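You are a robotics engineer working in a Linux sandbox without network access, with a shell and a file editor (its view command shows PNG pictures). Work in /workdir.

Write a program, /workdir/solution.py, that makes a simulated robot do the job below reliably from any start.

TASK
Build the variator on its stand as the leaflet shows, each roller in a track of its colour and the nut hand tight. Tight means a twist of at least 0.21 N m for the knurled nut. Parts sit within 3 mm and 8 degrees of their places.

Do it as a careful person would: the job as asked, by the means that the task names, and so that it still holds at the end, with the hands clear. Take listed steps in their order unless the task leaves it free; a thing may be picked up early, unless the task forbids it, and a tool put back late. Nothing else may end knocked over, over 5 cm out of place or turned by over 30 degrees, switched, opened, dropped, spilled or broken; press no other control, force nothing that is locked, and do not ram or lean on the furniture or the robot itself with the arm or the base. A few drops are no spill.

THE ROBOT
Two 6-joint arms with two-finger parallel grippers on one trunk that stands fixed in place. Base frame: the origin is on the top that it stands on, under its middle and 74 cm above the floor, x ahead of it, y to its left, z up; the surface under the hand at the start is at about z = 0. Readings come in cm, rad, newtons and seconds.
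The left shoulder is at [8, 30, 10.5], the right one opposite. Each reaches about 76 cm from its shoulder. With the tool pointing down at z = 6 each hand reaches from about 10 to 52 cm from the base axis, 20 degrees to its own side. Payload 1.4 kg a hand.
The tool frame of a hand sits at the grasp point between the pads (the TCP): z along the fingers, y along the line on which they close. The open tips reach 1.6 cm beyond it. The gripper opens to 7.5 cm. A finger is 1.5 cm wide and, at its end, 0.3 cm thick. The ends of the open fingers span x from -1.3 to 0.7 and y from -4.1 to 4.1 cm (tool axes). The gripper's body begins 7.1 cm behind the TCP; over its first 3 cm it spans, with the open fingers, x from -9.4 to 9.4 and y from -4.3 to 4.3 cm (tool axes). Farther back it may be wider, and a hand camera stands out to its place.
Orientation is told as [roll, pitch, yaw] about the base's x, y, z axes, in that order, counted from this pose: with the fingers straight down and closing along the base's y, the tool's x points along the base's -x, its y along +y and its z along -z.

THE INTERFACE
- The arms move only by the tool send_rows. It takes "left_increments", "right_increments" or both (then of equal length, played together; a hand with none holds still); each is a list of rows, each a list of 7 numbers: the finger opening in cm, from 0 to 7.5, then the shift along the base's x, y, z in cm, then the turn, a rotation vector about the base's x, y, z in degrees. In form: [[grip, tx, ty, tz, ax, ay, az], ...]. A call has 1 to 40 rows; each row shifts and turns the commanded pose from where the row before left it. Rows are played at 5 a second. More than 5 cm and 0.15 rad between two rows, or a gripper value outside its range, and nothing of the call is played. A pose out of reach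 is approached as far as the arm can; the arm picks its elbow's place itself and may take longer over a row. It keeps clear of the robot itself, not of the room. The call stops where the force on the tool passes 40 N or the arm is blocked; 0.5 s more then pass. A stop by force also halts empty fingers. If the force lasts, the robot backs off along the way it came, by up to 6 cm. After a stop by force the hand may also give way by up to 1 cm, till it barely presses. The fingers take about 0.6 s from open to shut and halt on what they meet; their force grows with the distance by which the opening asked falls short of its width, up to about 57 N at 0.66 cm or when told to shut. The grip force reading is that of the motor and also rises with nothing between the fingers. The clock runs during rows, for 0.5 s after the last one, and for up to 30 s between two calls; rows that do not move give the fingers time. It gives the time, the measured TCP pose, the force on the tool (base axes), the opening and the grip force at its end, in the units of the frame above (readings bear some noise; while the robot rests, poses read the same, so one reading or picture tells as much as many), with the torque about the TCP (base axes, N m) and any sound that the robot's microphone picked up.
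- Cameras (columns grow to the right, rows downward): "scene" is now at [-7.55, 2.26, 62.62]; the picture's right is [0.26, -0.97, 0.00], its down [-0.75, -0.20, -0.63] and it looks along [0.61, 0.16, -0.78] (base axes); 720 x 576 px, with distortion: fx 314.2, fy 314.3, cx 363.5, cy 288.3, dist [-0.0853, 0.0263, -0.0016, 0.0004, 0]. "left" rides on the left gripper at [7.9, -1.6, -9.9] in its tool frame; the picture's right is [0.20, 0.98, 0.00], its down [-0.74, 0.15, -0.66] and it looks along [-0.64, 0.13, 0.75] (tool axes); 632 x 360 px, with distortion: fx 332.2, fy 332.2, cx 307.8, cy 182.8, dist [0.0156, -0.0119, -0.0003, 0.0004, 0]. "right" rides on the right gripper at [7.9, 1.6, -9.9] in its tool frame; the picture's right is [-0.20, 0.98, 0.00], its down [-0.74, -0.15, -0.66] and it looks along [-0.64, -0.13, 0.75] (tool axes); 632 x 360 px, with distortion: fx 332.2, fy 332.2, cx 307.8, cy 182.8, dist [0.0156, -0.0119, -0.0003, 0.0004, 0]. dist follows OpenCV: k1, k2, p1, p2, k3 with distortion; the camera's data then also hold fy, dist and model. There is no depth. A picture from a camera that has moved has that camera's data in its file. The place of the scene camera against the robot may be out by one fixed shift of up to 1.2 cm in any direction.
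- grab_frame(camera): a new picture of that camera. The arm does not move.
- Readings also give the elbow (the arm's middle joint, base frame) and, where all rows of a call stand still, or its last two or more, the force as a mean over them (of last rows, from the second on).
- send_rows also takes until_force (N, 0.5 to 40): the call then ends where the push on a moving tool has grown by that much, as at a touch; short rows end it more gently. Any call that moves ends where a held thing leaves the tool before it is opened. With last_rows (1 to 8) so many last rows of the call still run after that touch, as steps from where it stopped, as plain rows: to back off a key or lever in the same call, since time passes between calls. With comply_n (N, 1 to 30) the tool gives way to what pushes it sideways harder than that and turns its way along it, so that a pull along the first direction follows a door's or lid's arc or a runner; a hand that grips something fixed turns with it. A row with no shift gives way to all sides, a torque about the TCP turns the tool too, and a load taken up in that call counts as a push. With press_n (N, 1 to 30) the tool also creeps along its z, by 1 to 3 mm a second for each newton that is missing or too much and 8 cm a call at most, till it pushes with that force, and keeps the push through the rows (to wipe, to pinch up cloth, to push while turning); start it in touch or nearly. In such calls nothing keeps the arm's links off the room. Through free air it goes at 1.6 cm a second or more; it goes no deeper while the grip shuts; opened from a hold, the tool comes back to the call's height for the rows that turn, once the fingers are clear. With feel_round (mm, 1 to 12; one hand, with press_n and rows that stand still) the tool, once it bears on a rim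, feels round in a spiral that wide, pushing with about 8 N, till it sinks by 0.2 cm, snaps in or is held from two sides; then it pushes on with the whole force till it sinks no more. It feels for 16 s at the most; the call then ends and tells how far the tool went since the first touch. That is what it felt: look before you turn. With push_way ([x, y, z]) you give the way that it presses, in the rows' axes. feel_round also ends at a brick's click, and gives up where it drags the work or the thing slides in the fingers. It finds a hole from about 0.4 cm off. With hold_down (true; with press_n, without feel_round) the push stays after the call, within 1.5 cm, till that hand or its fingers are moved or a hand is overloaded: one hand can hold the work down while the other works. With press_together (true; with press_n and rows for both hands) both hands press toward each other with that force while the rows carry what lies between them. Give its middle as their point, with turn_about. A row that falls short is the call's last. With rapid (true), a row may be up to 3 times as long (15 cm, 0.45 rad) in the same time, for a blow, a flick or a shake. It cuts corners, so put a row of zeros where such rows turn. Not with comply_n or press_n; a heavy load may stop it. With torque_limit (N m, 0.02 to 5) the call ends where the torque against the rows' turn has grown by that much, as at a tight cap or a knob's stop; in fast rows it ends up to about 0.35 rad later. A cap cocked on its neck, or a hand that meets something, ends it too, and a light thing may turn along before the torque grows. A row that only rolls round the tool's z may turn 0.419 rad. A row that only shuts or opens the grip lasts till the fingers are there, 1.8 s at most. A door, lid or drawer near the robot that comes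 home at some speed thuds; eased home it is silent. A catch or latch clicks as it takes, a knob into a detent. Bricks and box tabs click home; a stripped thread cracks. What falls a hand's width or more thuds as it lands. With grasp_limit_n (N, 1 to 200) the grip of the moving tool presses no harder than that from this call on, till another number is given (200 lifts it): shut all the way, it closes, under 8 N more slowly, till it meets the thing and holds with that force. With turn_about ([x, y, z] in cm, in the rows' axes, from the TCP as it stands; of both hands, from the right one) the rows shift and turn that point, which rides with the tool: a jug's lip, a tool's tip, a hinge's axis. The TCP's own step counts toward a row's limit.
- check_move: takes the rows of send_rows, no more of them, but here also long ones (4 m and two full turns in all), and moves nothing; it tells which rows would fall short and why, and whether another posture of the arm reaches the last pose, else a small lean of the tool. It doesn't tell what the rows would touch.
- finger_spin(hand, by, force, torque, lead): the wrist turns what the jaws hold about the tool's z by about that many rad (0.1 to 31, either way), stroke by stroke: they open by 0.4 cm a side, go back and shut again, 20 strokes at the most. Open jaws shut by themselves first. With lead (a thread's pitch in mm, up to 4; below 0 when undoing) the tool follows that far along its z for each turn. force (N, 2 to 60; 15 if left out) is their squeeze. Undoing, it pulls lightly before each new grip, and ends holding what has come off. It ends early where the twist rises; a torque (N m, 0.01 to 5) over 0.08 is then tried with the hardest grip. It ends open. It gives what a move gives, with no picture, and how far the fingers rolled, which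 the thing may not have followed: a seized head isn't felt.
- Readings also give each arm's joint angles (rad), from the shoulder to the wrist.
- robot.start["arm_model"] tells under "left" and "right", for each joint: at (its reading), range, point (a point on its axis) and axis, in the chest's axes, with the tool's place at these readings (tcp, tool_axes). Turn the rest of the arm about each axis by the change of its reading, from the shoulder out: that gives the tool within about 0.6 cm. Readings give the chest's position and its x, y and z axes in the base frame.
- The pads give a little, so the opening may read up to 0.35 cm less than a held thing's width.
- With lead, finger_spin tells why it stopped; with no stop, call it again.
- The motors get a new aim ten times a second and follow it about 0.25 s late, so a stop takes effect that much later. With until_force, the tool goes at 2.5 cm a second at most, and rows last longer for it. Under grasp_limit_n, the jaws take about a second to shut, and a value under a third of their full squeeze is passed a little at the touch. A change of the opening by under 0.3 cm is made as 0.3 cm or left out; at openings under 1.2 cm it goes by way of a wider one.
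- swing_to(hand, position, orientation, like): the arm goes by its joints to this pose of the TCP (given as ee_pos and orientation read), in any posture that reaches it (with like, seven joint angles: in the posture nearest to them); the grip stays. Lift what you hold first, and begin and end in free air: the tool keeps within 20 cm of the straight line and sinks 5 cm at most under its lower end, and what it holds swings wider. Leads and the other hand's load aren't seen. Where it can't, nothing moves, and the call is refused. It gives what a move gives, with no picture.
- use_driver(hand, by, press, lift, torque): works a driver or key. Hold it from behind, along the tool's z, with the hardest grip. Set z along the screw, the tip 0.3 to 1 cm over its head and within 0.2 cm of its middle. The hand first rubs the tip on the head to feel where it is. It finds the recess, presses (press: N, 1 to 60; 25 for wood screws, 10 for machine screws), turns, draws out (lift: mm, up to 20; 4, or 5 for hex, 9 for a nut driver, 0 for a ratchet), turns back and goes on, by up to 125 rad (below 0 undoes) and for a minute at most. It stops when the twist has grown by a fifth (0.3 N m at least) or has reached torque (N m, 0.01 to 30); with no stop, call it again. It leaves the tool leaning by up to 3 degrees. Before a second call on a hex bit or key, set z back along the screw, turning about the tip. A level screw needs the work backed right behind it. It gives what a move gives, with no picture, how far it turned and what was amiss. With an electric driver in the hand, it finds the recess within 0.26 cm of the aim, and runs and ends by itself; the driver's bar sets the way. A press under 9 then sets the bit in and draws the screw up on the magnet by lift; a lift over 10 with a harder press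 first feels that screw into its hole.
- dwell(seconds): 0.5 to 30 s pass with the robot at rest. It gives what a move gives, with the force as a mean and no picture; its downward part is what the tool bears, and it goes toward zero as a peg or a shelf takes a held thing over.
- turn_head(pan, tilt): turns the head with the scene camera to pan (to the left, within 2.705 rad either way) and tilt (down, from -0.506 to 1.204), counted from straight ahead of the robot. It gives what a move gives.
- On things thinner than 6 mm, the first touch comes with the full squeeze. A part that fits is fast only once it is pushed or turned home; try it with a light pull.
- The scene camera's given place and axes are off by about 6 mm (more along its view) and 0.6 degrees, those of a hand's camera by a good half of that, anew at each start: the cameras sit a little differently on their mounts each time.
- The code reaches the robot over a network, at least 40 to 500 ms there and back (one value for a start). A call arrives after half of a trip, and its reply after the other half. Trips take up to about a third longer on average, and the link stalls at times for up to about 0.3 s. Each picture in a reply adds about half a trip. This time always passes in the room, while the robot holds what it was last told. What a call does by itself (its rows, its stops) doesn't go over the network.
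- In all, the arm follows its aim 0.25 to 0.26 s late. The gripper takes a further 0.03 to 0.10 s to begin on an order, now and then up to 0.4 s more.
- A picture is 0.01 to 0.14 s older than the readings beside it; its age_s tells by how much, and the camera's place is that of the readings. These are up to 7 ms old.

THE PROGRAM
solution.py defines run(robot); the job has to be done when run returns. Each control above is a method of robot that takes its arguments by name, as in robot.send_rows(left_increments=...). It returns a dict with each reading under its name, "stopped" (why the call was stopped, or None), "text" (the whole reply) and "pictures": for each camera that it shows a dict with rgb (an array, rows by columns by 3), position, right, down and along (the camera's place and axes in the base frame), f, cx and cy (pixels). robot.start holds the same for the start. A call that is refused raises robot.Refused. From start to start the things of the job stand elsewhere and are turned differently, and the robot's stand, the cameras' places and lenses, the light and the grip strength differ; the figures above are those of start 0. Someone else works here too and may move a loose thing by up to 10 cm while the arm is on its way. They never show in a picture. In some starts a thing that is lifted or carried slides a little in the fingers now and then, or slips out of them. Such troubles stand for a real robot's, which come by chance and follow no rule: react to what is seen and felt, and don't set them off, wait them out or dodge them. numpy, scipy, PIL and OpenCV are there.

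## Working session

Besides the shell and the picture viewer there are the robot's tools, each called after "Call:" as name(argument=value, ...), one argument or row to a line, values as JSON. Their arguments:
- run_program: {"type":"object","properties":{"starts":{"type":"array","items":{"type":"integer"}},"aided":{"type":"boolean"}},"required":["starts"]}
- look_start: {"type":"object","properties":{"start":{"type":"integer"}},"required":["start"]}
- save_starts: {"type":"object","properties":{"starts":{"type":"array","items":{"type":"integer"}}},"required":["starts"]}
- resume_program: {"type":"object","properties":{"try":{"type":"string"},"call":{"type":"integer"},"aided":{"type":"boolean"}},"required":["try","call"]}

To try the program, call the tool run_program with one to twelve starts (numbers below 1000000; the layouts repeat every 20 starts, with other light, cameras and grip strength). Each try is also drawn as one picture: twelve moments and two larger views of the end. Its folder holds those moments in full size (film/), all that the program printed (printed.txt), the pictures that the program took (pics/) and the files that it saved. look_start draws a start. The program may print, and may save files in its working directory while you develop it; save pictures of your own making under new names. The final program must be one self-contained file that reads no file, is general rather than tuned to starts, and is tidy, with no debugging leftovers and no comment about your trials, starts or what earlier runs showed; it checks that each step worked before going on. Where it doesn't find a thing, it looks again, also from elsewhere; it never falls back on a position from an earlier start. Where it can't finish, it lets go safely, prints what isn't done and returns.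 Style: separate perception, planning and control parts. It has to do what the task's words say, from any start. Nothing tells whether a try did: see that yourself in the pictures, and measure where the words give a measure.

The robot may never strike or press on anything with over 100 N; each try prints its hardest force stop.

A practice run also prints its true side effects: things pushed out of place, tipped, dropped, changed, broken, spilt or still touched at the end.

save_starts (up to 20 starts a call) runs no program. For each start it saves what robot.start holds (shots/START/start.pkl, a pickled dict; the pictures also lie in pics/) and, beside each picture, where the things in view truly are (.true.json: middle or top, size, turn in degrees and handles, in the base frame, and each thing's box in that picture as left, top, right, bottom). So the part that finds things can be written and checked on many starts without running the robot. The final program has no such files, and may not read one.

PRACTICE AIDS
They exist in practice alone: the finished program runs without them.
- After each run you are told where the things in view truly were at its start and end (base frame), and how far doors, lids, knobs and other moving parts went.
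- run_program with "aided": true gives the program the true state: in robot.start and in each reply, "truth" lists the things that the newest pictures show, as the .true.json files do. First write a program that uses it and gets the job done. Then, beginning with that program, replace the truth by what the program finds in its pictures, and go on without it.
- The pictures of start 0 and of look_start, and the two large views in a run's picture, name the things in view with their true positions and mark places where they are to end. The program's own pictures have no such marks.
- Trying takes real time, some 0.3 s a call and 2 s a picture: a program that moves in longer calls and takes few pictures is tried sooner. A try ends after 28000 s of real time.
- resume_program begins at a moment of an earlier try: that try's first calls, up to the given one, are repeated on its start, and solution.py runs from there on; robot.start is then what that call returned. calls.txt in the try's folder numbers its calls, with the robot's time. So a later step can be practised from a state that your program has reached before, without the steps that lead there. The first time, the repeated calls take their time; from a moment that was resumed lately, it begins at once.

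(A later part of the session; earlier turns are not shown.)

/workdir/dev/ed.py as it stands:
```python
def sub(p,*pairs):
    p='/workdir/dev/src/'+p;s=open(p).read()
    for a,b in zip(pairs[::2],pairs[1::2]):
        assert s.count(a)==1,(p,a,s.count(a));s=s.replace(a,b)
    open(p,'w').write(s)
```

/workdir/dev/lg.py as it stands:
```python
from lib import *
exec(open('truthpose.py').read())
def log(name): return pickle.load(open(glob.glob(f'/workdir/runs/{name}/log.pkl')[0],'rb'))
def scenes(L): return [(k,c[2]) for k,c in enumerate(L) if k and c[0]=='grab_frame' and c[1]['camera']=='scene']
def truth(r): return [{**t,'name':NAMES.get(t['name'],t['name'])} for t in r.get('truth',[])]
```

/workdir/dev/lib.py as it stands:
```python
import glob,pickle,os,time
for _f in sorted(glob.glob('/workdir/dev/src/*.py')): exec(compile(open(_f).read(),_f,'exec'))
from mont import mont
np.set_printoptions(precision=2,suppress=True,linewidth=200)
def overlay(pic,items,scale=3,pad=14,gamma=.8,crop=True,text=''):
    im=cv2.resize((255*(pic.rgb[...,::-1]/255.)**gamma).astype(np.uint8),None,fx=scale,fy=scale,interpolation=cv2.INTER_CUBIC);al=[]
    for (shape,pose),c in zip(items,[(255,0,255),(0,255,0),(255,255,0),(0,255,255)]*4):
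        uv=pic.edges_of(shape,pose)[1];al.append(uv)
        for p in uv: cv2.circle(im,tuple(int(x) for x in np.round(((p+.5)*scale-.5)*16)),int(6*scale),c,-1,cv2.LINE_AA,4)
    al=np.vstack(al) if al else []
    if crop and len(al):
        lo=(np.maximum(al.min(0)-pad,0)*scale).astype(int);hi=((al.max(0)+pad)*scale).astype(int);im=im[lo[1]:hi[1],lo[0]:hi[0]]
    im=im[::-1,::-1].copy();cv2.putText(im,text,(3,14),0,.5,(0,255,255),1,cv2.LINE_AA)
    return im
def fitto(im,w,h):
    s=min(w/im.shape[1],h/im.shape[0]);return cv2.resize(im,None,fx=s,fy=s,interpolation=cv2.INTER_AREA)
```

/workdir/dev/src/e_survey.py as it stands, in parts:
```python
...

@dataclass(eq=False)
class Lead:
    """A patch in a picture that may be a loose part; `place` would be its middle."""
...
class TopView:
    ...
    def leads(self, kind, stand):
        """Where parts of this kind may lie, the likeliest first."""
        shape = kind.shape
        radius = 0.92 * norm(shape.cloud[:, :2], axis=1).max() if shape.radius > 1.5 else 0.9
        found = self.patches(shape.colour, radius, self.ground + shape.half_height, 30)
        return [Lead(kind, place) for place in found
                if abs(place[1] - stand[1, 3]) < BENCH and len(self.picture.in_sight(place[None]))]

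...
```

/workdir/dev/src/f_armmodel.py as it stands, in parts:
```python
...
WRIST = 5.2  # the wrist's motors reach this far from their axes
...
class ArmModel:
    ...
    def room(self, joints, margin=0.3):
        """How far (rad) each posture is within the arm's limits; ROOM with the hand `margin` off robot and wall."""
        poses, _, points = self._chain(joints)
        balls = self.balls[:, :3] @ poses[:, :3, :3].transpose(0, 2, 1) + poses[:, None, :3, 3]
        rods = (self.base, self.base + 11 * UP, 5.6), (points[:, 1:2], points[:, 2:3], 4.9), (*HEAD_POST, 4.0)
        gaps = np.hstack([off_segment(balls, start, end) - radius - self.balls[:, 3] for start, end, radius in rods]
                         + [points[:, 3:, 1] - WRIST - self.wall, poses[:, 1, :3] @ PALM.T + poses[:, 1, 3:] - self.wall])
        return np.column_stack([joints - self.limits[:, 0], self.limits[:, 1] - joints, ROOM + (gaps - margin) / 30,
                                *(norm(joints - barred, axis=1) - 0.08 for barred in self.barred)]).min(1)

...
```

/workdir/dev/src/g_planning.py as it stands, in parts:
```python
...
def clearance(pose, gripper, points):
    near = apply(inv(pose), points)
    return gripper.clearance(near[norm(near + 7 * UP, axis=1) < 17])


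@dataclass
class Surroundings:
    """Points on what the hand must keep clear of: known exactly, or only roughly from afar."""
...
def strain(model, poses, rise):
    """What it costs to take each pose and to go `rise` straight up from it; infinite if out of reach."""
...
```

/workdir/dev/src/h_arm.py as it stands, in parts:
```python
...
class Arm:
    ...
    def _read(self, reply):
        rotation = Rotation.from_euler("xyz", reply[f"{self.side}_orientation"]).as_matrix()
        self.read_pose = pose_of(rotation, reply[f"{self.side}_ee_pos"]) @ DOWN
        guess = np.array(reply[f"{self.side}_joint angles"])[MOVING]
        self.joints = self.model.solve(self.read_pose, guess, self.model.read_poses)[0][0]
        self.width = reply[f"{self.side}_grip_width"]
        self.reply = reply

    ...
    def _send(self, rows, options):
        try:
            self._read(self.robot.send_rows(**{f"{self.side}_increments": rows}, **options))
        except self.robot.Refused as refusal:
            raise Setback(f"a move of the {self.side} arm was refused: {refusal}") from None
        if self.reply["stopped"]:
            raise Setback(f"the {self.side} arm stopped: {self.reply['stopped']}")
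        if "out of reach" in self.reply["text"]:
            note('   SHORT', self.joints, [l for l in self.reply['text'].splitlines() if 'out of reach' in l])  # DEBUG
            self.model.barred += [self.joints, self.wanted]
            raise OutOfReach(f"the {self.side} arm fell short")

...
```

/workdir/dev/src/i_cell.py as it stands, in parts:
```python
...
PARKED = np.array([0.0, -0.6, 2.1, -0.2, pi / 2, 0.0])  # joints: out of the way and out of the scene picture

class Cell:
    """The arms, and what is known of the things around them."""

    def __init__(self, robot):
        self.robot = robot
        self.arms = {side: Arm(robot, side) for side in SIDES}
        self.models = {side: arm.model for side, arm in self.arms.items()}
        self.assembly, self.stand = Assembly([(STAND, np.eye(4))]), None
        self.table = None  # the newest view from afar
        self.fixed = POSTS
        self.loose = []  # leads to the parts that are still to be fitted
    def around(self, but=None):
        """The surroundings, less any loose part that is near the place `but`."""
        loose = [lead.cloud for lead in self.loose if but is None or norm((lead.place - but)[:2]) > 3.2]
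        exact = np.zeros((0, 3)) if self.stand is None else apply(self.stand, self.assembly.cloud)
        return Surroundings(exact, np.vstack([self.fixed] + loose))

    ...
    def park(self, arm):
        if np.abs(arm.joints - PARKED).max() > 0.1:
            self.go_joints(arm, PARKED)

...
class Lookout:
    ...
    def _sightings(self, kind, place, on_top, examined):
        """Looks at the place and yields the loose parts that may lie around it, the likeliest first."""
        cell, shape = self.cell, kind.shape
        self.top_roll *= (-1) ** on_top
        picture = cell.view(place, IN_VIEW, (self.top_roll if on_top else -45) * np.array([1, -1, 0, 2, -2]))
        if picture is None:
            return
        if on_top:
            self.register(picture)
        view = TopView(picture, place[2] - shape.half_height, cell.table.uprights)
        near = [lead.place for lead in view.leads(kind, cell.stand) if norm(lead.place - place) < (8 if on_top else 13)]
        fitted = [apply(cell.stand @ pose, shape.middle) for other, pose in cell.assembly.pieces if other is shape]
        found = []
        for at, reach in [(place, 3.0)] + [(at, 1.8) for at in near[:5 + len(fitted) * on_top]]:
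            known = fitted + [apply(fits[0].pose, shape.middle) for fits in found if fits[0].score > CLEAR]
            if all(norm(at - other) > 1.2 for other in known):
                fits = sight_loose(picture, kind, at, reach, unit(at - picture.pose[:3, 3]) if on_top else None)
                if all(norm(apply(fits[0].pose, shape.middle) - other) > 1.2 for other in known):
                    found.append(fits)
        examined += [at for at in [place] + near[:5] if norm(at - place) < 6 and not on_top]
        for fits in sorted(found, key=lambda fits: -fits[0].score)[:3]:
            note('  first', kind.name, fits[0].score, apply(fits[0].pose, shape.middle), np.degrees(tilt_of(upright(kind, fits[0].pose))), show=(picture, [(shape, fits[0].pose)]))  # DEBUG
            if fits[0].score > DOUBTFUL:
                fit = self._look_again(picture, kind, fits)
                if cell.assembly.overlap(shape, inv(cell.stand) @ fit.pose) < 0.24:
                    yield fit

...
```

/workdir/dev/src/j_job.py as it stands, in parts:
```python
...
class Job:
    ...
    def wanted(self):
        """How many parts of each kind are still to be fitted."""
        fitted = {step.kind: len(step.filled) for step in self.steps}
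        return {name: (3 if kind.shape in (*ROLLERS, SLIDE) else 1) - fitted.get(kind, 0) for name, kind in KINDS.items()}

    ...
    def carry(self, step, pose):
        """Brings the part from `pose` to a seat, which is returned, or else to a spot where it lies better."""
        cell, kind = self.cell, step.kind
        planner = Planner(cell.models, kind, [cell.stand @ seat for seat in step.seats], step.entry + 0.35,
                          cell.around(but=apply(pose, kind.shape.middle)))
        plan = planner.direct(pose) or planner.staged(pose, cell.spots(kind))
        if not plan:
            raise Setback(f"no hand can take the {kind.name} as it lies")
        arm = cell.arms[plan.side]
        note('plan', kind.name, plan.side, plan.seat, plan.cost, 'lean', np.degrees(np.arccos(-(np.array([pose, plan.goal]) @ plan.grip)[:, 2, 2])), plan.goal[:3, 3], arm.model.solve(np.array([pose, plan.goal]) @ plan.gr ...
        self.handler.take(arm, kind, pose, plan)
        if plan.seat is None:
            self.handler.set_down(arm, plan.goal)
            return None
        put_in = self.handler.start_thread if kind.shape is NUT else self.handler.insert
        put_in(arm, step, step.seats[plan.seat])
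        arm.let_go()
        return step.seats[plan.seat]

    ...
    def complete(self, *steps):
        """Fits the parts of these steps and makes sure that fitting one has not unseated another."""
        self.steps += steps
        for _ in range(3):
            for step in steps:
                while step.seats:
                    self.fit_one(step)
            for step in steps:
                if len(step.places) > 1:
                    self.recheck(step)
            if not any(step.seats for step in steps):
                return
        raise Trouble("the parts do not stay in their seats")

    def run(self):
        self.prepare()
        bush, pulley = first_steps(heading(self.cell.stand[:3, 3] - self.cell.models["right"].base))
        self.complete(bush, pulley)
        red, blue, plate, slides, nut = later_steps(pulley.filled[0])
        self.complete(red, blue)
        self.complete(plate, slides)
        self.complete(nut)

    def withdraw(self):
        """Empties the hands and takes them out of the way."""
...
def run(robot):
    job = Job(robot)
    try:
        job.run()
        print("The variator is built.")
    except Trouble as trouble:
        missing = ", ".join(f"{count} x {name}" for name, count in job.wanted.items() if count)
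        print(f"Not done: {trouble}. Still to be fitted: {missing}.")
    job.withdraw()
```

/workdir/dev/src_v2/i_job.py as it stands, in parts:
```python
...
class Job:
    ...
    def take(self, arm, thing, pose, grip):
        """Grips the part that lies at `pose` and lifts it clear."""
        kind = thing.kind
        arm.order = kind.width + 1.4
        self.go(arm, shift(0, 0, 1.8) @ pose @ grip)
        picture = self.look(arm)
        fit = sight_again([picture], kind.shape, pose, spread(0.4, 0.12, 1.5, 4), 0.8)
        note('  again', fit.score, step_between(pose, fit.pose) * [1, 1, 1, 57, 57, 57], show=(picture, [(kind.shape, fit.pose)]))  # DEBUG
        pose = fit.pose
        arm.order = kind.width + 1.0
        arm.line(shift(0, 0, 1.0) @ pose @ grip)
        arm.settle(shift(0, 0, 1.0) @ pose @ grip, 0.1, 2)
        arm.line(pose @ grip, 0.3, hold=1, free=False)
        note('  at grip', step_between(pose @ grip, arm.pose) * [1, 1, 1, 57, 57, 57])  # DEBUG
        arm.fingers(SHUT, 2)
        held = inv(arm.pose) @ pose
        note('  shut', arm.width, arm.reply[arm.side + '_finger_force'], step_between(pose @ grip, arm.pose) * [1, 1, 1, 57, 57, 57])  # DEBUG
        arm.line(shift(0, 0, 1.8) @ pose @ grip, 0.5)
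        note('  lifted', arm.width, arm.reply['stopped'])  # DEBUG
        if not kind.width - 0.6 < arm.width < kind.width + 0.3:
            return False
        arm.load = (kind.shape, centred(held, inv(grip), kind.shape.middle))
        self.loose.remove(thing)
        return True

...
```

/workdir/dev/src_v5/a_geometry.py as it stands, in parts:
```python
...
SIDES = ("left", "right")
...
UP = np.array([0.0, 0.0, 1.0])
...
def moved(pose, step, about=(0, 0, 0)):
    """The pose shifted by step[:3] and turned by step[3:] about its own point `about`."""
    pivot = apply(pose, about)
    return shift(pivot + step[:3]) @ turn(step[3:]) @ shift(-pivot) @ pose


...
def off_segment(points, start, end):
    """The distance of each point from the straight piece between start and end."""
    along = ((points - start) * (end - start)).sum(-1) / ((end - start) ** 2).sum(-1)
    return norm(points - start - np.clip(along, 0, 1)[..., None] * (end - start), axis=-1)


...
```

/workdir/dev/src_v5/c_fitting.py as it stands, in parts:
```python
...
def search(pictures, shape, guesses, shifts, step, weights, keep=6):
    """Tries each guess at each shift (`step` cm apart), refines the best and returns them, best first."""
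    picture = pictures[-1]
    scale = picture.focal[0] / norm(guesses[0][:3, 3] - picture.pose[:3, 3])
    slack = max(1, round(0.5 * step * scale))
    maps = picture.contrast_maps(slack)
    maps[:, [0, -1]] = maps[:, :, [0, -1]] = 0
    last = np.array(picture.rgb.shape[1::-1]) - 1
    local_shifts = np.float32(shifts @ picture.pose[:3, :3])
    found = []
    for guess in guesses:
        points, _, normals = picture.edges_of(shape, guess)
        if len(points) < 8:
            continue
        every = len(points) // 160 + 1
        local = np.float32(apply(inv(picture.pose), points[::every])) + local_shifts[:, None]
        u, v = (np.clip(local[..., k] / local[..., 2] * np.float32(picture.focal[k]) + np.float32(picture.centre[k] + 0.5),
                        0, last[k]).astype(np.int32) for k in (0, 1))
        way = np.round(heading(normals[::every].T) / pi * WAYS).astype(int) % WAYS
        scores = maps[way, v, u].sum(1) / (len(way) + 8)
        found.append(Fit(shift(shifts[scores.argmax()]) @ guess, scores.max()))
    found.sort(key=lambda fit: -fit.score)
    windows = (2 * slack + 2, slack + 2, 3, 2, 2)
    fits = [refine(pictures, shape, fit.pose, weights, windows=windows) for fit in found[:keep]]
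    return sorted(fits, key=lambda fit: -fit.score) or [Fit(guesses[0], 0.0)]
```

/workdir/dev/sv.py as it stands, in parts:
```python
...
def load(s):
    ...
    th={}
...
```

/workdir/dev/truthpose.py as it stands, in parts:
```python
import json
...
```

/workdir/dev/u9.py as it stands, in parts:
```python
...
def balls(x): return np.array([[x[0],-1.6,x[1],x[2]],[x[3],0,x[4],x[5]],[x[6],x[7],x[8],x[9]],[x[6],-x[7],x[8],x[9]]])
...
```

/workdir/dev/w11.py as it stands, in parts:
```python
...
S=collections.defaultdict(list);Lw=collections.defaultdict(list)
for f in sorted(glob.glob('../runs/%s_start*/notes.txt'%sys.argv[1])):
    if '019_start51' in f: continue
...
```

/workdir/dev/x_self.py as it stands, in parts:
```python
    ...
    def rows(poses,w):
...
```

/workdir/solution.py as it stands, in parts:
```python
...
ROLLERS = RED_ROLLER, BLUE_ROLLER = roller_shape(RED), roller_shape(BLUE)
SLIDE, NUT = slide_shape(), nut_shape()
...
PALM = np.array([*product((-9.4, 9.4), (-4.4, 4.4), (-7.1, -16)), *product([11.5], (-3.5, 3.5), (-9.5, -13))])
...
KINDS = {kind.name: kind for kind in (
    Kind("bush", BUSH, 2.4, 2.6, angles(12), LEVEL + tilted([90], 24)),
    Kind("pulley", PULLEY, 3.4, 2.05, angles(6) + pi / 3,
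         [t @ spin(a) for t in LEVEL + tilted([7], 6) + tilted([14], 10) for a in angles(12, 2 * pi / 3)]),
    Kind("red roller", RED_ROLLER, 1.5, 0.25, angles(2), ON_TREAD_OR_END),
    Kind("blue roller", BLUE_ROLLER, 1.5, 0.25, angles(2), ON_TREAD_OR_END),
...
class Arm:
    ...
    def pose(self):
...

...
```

```bash
cd /workdir/dev && cat > w14.py <<'E'
from lg import *
import sys
for f in sorted(glob.glob(f'../runs/{sys.argv[1]}_start*/notes.txt')):
    lines=open(f).read().splitlines();kind=''
    if not any('held thing left' in l for l in lines): continue
    L=pickle.load(open(f.replace('notes.txt','log.pkl'),'rb'))
    for l in lines:
        if '] plan ' in l: kind=' '.join(l.split()[2:4]).replace(' left','').replace(' right','');plan=l
        if 'STOPPED' in l and 'held thing left' in l:
            k=int(l[1:l.index(']')]);n,kw,r=L[k];s=[x for x in SIDES if x+'_increments' in kw][0];rows=np.array(kw[s+'_increments']);row=int(l.split('row ')[1].split()[0])
            prev=[c[2] for c in L[k-3:k] if c[0]=='send_rows'][-1]
            T=lambda j:[(np.array(t['centre']),t['tilt'],t['yaw']) for t in truth(L[j][2]) if t['name']==kind]
            before=T(k-1) if L[k-1][0]=='grab_frame' else []
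            j=next(j for j in range(k,len(L)) if L[j][0]=='grab_frame');after=T(j)
            new=[a for a in after if all(norm(a[0]-b[0])>.3 for b in T([q for q,_ in scenes(L) if q<k][-1]))]
            print(f[8:19],k,kind,'row',row,'of',len(rows),'from',np.round(prev[s+'_ee_pos'],0),'to',np.round(r[s+'_ee_pos'],0),'step',rows[max(row-2,0),1:4].round(1),'grip',prev[s+'_grip_width'],prev[s+'_finger_force'],'->',new)
E
python w14.py "0[12]?" | cut -c1-230
```

```text
014_start13 83 pulley row 12 of 22 from [41. 18.  6.] to [39.  9. 15.] step [-0.7 -1.7  0. ] grip 3.35 58.0 -> [(array([39.5, 11.2,  3.4]), 0, -101.0)]
014_start13 436 nut row 7 of 25 from [ 31. -33.   4.] to [ 32. -33.  12.] step [ 0.4  0.7 -0.1] grip 3.08 58.1 -> [(array([ 31.7, -34.2,   1.7]), 0, 99.0)]
019_start45 87 pulley row 19 of 19 from [41. 15.  5.] to [23. 12. 15.] step [-0.7  0.  -0.2] grip 3.33 60.1 -> [(array([23. , 11.2,  8.9]), 15, 45.0)]
020_start62 442 nut row 5 of 5 from [ 24. -20.   3.] to [ 24. -20.   5.] step [-0.  -0.   0.5] grip 3.06 58.7 -> []
020_start62 468 nut row 5 of 5 from [ 24. -20.   3.] to [ 24. -20.   5.] step [-0.  -0.   0.5] grip 3.04 59.3 -> []
020_start65 45 bush row 7 of 14 from [20. 28.  7.] to [21. 27. 16.] step [ 0.4 -0.9  0.2] grip 2.28 59.5 -> [(array([19.1, 28.5,  2.9]), 0, 104.0)]
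020_start68 185 blue roller row 4 of 14 from [ 39. -19.   5.] to [ 39. -19.  11.] step [-0.  -0.   1.6] grip 1.39 51.0 -> [(array([-16.6, -19.5, -73. ]), 90, -1.0)]
020_start69 310 ramp plate row 25 of 39 from [27. 51.  6.] to [35. 27. 14.] step [-0.  -1.9 -0. ] grip 2.68 50.0 -> [(array([34.9, 29.5,  2.5]), 3, 157.0)]
```

```bash
cd /workdir/dev && for r in 020_start51 020_start67; do k=$(grep -n "not seen in its seat" ../runs/$r/notes.txt | head -1 | cut -d: -f1); sed -n "$((k-14)),$((k+12))p" ../runs/$r/notes.txt | grep -v "EXTRA\|held #\|  held $" | cut -c1-140; echo; done; python w11.py 020 | cut -c1-250
```

```text
[366]   shut 1.8 [-0.1  -0.02 -0.05  0.05  0.1  -0.24]
[368]     held fits 0.54 0.53 [-0.08  0.    0.09 -0.18  1.2   0.42] [-0.19 -0.02  0.25 -0.25  2.32  0.52]
[370]     held fits 0.59 0.59 [-0.    0.    0.02 -0.03  0.56  0.46] [-0.    0.    0.02 -0.04  0.51  0.48]
[370]     register 0.48 [-0.02  0.03  0.25  0.02 -0.26 -0.03]
[372]     held fits 0.57 0.58 [-0.   -0.01  0.01  0.06  0.49  0.16] [-0.01 -0.01  0.    0.01 -0.37  0.26]
[372]     register 0.48 [ 0.03 -0.02 -0.01  0.15 -0.13 -0.24]
[378]     settled [0. 0.] [ 0.25  0.18  0.14  0.55 -0.32 -0.16]
[379]     lower 0.59 [-0.1  -0.08  0.35 -0.18 -0.02  0.21] [0.9, 0.7, 0.2]
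[380]     lower -0.45 [-0.12 -0.08  0.25  0.2  -0.23  0.28] [1.9, 0.7, 6.9]
[385]     register 0.49 [-0.01 -0.02 -0.22 -0.66  0.45  0.69]
[385] confirm 0.26 [0.26 0.25 0.01 0.05 0.15 1.02] 4.38 #109 col 1.00
[385] SETBACK the slide piece is not seen in its seat
[387] survey 0.57 0.57 [-0.08  0.04  0.23]
[389]     register 0.53 [-0.02  0.    0.01  0.34 -0.27 -0.17]
[389]   first slide piece 0.58 [26.09 -8.71  8.  ] 14.67 #110 col 1.00
[391]     register 0.46 [ 0.04 -0.08  0.2   0.25  0.15  0.29]
[391]   twice slide piece 0.59 [26.04 -8.75  8.04] 15.26 -6.94 #111 col 1.00
[391] plan slide piece left 2 1.79 lean [11.74 15.13] [26.09 -8.72  6.56] [1.02 0.55 1.2  1.12 1.5  0.9  1.13 0.62 1.11 1.22 1.78 0.98]
[394]   hover 0.56 [-0.16  0.06  0.08  0.6  -0.39  0.82] #112 col 1.00
[397]   at grip [ 0.    0.03 -0.02 -0.13 -0.03  0.25]
[398]   shut 1.78 [ 0.05  0.02 -0.17 -0.15 -0.21  0.24]
[400]     held fits 0.5 0.52 [-0.05 -0.02  0.08 -0.01  1.88 -0.13] [-0.16  0.    0.25 -0.02  2.39  0.09]
[402]     held fits 0.52 0.52 [-0.03 -0.01  0.08  0.01  1.31  0.03] [-0.1   0.01  0.19 -0.02  1.55  0.02]

[340]     held fits 0.55 0.55 [ 0.06 -0.02  0.06 -0.38  0.05 -0.44] [ 0.06 -0.01  0.05 -0.34 -0.04 -0.44]
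[342]     held fits 0.53 0.59 [ 0.03 -0.02  0.27  0.01  0.12  0.87] [ 0.06 -0.    0.29  0.13 -0.88  0.35]
[342]     register 0.47 [-0.1  -0.08  0.1   0.23  0.18 -0.01]
[344]     held fits 0.59 0.59 [ 0.03  0.01 -0.01  0.38 -0.66  0.56] [ 0.02  0.01 -0.01  0.39 -0.68  0.58]
[344]     register 0.47 [-0.   -0.01  0.    0.01 -0.06 -0.16]
[345]     settled [0. 0.] [-0.02 -0.02  0.04 -0.16 -0.08 -0.29]
[346]     lower 1.44 [-0.04  0.02  1.44  0.25  0.08  0.26] [0.1, -0.4, -1.4]
[347]     lower 0.24 [-0.11  0.13  0.26  0.38  0.06  0.28] [-0.7, 0.4, -1.8]
[348]     lower -0.45 [-0.14  0.1   0.24  0.16 -0.27  0.28] [0.3, -0.2, 2.4]
[353]     register 0.5 [-0.01 -0.03 -0.06 -0.29 -0.04 -0.13]
[353] confirm 0.51 [ 0.1   0.01  0.02 -0.48 -1.56  1.11] 0.14 #121 col 1.00
[353] SETBACK the ramp plate is not seen in its seat
[355] survey 0.39 0.39 [-0.34 -0.05  0.26]
[357]     wide register 0.28 0.28
[357]     register 0.28 [-0.    0.   -0.01 -0.04 -0.11  0.02]
[357]   first ramp plate 0.59 [32.15  6.73  7.64] 1.16 #122 col 1.00
[359]     wide register 0.28 0.28
[359]     register 0.28 [ 0.02 -0.03  0.01  0.08  0.14  0.06]
[359]   twice ramp plate 0.63 [32.43  6.82  7.16] 0.0 -4.76 #123 col 1.00
[361] survey 0.59 0.59 [-0.53  0.04  0.74]
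[363]   first slide piece 0.63 [ 34.11 -30.92   1.82] 2.58 #124 col 1.00
[365]   twice slide piece 0.62 [ 34.13 -30.93   1.8 ] 0.0 -15.48 #125 col 1.00
[365] plan slide piece right 0 1.77 lean [22.   22.32] [36.57  6.39  6.5 ] [-0.02 -0.12  2.31  0.59  1.64  0.27  0.94  0.67  1.06  1.2   1.8
[367]   hover 0.63 [-0.03  0.05 -0.04 -1.03 -0.81 -0.62] #126 col 1.00

bush 12 settled xy [0.03 0.13 0.16] z [0.05 0.33 0.46] | lower xy [0.16 0.23] [(0.21, -0.1, '020_start57', '[58]'), (0.23, 2.19, '020_start67', '[89]'), (0.28, -0.18, '020_start64', '[62]')]
pulley 12 settled xy [0.03 0.08 0.09] z [0.02 0.08 0.1 ] | lower xy [0.08 0.12] [(0.12, -0.09, '020_start69', '[86]'), (0.12, -0.08, '020_start68', '[85]'), (0.13, -0.08, '020_start57', '[102]')]
red 38 settled xy [0.09 0.25 0.32] z [0.1  0.34 0.73] | lower xy [0.09 0.17] [(0.23, 0.85, '020_start57', '[203]'), (0.25, 0.1, '020_start63', '[191]'), (0.27, 0.73, '020_start57', '[194]')]
blue 40 settled xy [0.09 0.22 0.26] z [0.11 0.29 0.51] | lower xy [0.1 0.2] [(0.21, -0.03, '020_start61', '[310]'), (0.21, 0.72, '020_start65', '[236]'), (0.29, 0.7, '020_start51', '[227]')]
ramp 13 settled xy [0.03 0.04 0.04] z [0.03 0.08 0.08] | lower xy [0.13 0.18] [(0.18, 0.15, '020_start69', '[346]'), (0.18, 0.29, '020_start64', '[318]'), (0.2, 0.18, '020_start66', '[332]')]
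slide 46 settled xy [0.1  0.2  0.31] z [0.11 0.22 0.4 ] | lower xy [0.09 0.15] [(0.2, 0.43, '020_start63', '[423]'), (0.21, 0.29, '020_start65', '[405]'), (0.27, 0.37, '020_start51', '[412]')]
nut 14 settled xy [0.11 0.2  0.24] z [0.13 0.39 0.42] | lower xy [0.09 0.13] [(0.1, 0.8, '020_start61', '[472]'), (0.14, 0.8, '020_start66', '[497]'), (0.18, 0.72, '020_start69', '[476]')]
```

```bash
cd /workdir/dev && python build.py final && cat src/a_geometry.py && awk 'length>120 {print FILENAME": "FNR": "length}' ../solution.py | head -20; grep -n "note(\|DEG\b\|import " ../solution.py; python -m pyflakes ../solution.py 2>&1 | head
```

```text
2057 lines
"""Builds the variator on its stand in the order of the leaflet.

Lengths are in cm, angles in rad. A pose is a 4 x 4 matrix. The file has five parts:
geometry, the shapes of the things, perception, planning and control; the job itself is last.
"""
from contextlib import suppress
from dataclasses import dataclass, field
from functools import cached_property
from itertools import product

import cv2
import numpy as np
from numpy import pi, radians
from numpy.linalg import inv, norm
from scipy.optimize import least_squares
from scipy.spatial import ConvexHull
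from scipy.spatial.transform import Rotation

SIDES = ("left", "right")


class Setback(Exception):
    """Something did not work; it may on another attempt."""


class OutOfReach(Setback):
    """The arm cannot take a pose."""


class Trouble(Exception):
    """A step cannot be finished."""


# ======================================================================================
# Geometry
# ======================================================================================

UP = np.array([0.0, 0.0, 1.0])


def pose_of(turn=np.eye(3), at=(0, 0, 0)):
    pose = np.eye(4)
    pose[:3, :3], pose[:3, 3] = turn, at
    return pose


def shift(*at):
    return pose_of(at=np.hstack(at))


def turn(*vector):
    return pose_of(Rotation.from_rotvec(np.hstack(vector)).as_matrix())


def spin(angle):
    return turn(0, 0, angle)


def apply(pose, points):
    return np.asarray(points) @ pose[:3, :3].T + pose[:3, 3]


def moved(pose, step, about=(0, 0, 0)):
    """The pose shifted by step[:3] and turned by step[3:] about its own point `about`."""
    pivot = apply(pose, about)
    return shift(pivot + step[:3]) @ turn(step[3:]) @ shift(-pivot) @ pose


def step_between(start, end, about=(0, 0, 0)):
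    """The step for which moved(start, step, about) is `end`."""
    rotation = Rotation.from_matrix(end[:3, :3] @ start[:3, :3].T).as_rotvec()
    return np.r_[apply(end, about) - apply(start, about), rotation]


def unit(vector):
    return vector / norm(vector)


def heading(vector):
    return np.arctan2(vector[1], vector[0])


def wrap(angle, period=2 * pi):
    return (angle + period / 2) % period - period / 2


def tilt_of(pose):
    return np.arccos(np.clip(pose[2, 2], -1, 1))


def levelled(pose, about):
    """The pose turned about its point `about` till the axis that is nearest to plumb is so."""
    axis = pose[:3, np.abs(pose[2, :3]).argmax()]
    return moved(pose, np.r_[0, 0, 0, np.cross(axis * np.sign(axis[2]), UP) / np.sinc(np.arccos(min(abs(axis[2]), 1)) / pi)], about)


def off_segment(points, start, end):
    """The distance of each point from the straight piece between start and end."""
    along = ((points - start) * (end - start)).sum(-1) / ((end - start) ** 2).sum(-1)
    return norm(points - start - np.clip(along, 0, 1)[..., None] * (end - start), axis=-1)


def angles(count, period=2 * pi):
    return np.arange(count) * period / count


def grid(reach, step, axes=np.eye(3)[:2]):
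    """Shifts that cover a disc in the plane of the two axes."""
    line = np.arange(-round(reach / step), round(reach / step) + 1) * step
    flat = np.array(list(product(line, line)))
    return flat[norm(flat, axis=1) <= reach + step / 2] @ axes
../solution.py: 94: 132
../solution.py: 595: 123
../solution.py: 769: 121
../solution.py: 887: 122
../solution.py: 1191: 121
../solution.py: 1540: 122
../solution.py: 1605: 123
../solution.py: 1843: 121
../solution.py: 1933: 122
6:from contextlib import suppress
7:from dataclasses import dataclass, field
8:from functools import cached_property
9:from itertools import product
11:import cv2
12:import numpy as np
13:from numpy import pi, radians
14:from numpy.linalg import inv, norm
15:from scipy.optimize import least_squares
16:from scipy.spatial import ConvexHull
17:from scipy.spatial.transform import Rotation
python3.13: No module named pyflakes
```

```bash
cd /workdir/dev && for n in 595 769 887 1191 1540 1605 1843 1933; do sed -n "${n}p" ../solution.py; done; python - <<'E'
import ast,re,collections
src=open('/workdir/solution.py').read();t=ast.parse(src)
names=set()
for n in ast.walk(t):
    if isinstance(n,(ast.FunctionDef,ast.ClassDef)): names.add(n.name)
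    elif isinstance(n,ast.Name) and isinstance(n.ctx,ast.Store): names.add(n.id)
    elif isinstance(n,ast.Attribute) and isinstance(n.ctx,ast.Store): names.add(n.attr)
    elif isinstance(n,ast.arg): names.add(n.arg)
print([n for n in names if len(re.findall(r'\b'+n+r'\b',src))<2])
for f in ast.walk(t):
    if isinstance(f,ast.FunctionDef):
        st={n.id for n in ast.walk(f) if isinstance(n,ast.Name) and isinstance(n.ctx,ast.Store)}|{a.arg for a in f.args.args}
        ld={n.id for n in ast.walk(f) if isinstance(n,ast.Name) and isinstance(n.ctx,ast.Load)}
        if st-ld-{'_','self'}: print(f.name,st-ld-{'_','self'})
E
```

```text
        u, v = (np.clip(local[..., k] / local[..., 2] * np.float32(picture.focal[k]) + np.float32(picture.centre[k] + 0.5),
        chosen = (stats[:, cv2.CC_STAT_AREA] > 30 * self.SCALE ** 2) & (reach > 0.9 * len(pale)) & (np.arange(count) > 0)
                         + [points[:, 3:, 1] - WRIST - self.wall, poses[:, 1, :3] @ PALM.T + poses[:, 1, 3:] - self.wall])
        able = np.isfinite(strain(model, poses, rise)) & [clearance(pose, gripper, around.rough) > 1.5 for pose in poses]
        arms = arms or sorted(self.arms.values(), key=lambda arm: norm(target - arm.model.base) + 8 * (arm.joints[3] < 0))
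        cell.loose = [lead for name, count in wanted.items() for lead in cell.table.leads(KINDS[name], cell.stand)[:count]]
        """Sets the held nut on the shaft and turns it under a light push, till a light pull shows that it has caught."""
        return {name: (3 if kind.shape in (*ROLLERS, SLIDE) else 1) - fitted.get(kind, 0) for name, kind in KINDS.items()}
[]
_sightings {'examined'}
```

```bash
cd /workdir/dev && python - <<'E'
from ed import sub
sub('a_geometry.py','''    return moved(pose, np.r_[0, 0, 0, np.cross(axis * np.sign(axis[2]), UP) / np.sinc(np.arccos(min(abs(axis[2]), 1)) / pi)], about)
''','''    angle = np.arccos(min(abs(axis[2]), 1))
    return moved(pose, np.r_[0, 0, 0, np.cross(axis * np.sign(axis[2]), UP) / np.sinc(angle / pi)], about)
''','''Lengths are in cm, angles in rad. A pose is a 4 x 4 matrix. The file has five parts:
geometry, the shapes of the things, perception, planning and control; the job itself is last.
''','''Each part is found by fitting its shape to the edges in the hand cameras' pictures, gripped, looked at between the
fingers, lowered into its seat and seen to sit there before the next one is fetched.

Lengths are in cm, angles in rad. A pose is a 4 x 4 matrix. The file has five parts:
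geometry, the shapes of the things, perception, planning and control; the job itself is last.
''')
sub('c_fitting.py','''        u, v = (np.clip(local[..., k] / local[..., 2] * np.float32(picture.focal[k]) + np.float32(picture.centre[k] + 0.5),
                        0, last[k]).astype(np.int32) for k in (0, 1))
''','''        u, v = (np.clip(local[..., k] / local[..., 2] * focal[k] + centre[k], 0, last[k]).astype(np.int32)
                for k in (0, 1))
''','''    local_shifts = np.float32(shifts @ picture.pose[:3, :3])
''','''    focal, centre = np.float32(picture.focal), np.float32(picture.centre + 0.5)
    local_shifts = np.float32(shifts @ picture.pose[:3, :3])
''')
sub('e_survey.py','''        chosen = (stats[:, cv2.CC_STAT_AREA] > 30 * self.SCALE ** 2) & (reach > 0.9 * len(pale)) & (np.arange(count) > 0)
''','''        large = stats[:, cv2.CC_STAT_AREA] > 30 * self.SCALE ** 2
        chosen = large & (reach > 0.9 * len(pale)) & (np.arange(count) > 0)
''')
sub('f_armmodel.py','''        gaps = np.hstack([off_segment(balls, start, end) - radius - self.balls[:, 3] for start, end, radius in rods]
                         + [points[:, 3:, 1] - WRIST - self.wall, poses[:, 1, :3] @ PALM.T + poses[:, 1, 3:] - self.wall])
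''','''        off_robot = [off_segment(balls, start, end) - radius - self.balls[:, 3] for start, end, radius in rods]
        off_wall = np.c_[points[:, 3:, 1] - WRIST, poses[:, 1, :3] @ PALM.T + poses[:, 1, 3:]] - self.wall
        gaps = np.hstack([*off_robot, off_wall])
''')
sub('g_planning.py','''        able = np.isfinite(strain(model, poses, rise)) & [clearance(pose, gripper, around.rough) > 1.5 for pose in poses]
''','''        clear = [clearance(pose, gripper, around.rough) > 1.5 for pose in poses]
        able = np.isfinite(strain(model, poses, rise)) & clear
''','''@dataclass
class Step:''','''@dataclass(eq=False)
class Step:''')
sub('i_cell.py','''        arms = arms or sorted(self.arms.values(), key=lambda arm: norm(target - arm.model.base) + 8 * (arm.joints[3] < 0))
        for arm, roll in product(arms, radians(rolls)):
''','''        arms = sorted(arms or self.arms.values(), key=lambda arm: norm(target - arm.model.base) + 8 * is_parked(arm))
        for arm, roll in product(arms, radians(rolls)):
''','''        if np.abs(arm.joints - PARKED).max() > 0.1:
''','''        if not is_parked(arm):
''','''

class Cell:''','''

def is_parked(arm):
    return np.abs(arm.joints - PARKED).max() < 0.1


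class Cell:''','''        cell.loose = [lead for name, count in wanted.items() for lead in cell.table.leads(KINDS[name], cell.stand)[:count]]
''','''        cell.loose = [lead for kind, count in wanted.items() for lead in cell.table.leads(kind, cell.stand)[:count]]
''','''        examined += [at for at in [place] + near[:5] if norm(at - place) < 6 and not on_top]
''','''        examined.extend(at for at in [place] + near[:5] if norm(at - place) < 6 and not on_top)
''')
sub('j_job.py','''        """Sets the held nut on the shaft and turns it under a light push, till a light pull shows that it has caught."""''',
'''        """Sets the held nut on the shaft and turns it under a light push, till a pull shows that it has caught."""''',
'''        return {name: (3 if kind.shape in (*ROLLERS, SLIDE) else 1) - fitted.get(kind, 0) for name, kind in KINDS.items()}
''','''        return {kind: (3 if kind.shape in (*ROLLERS, SLIDE) else 1) - fitted.get(kind, 0) for kind in KINDS.values()}
''','''        self.steps += steps
''','''        self.steps += [step for step in steps if step not in self.steps]
''','''        self.complete(nut)
''','''        self.complete(slides, nut)
''','''f"{count} x {name}" for name, count in job.wanted.items() if count)
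        print(f"Not done: {trouble}. Still to be fitted: {missing}.")
    job.withdraw()''','''f"{count} x {kind.name}" for kind, count in job.wanted.items() if count)
        print(f"Not done: {trouble}. Still to be fitted: {missing}.")
    finally:
        job.withdraw()''', '''np.degrees(np.arccos(-(np.array([pose, plan.goal]) @ plan.grip)[:, 2, 2]))''','''np.degrees(np.arccos(-(np.array([pose, plan.goal]) @ plan.grip)[:, 2, 2].clip(-1, 1)))''')
E
python build.py final; awk 'length>120 {print FNR": "length}' ../solution.py; python build.py; grep -n "arccos" src/*.py | grep -v DEBUG | cut -c1-170
```

```text
2070 lines
2150 lines
src/a_geometry.py:91:    return np.arccos(np.clip(pose[2, 2], -1, 1))
src/a_geometry.py:97:    angle = np.arccos(min(abs(axis[2]), 1))
src/b_shapes.py:101:            a = heading(eye) + side * np.arccos(min(radius / (norm(eye[:2]) + 1e-9), 1))
src/g_planning.py:219:        tilts = np.arccos((np.abs(heights[:, 2]) if kind.shape is BUSH else heights[:, 2]).clip(-1, 1))
```

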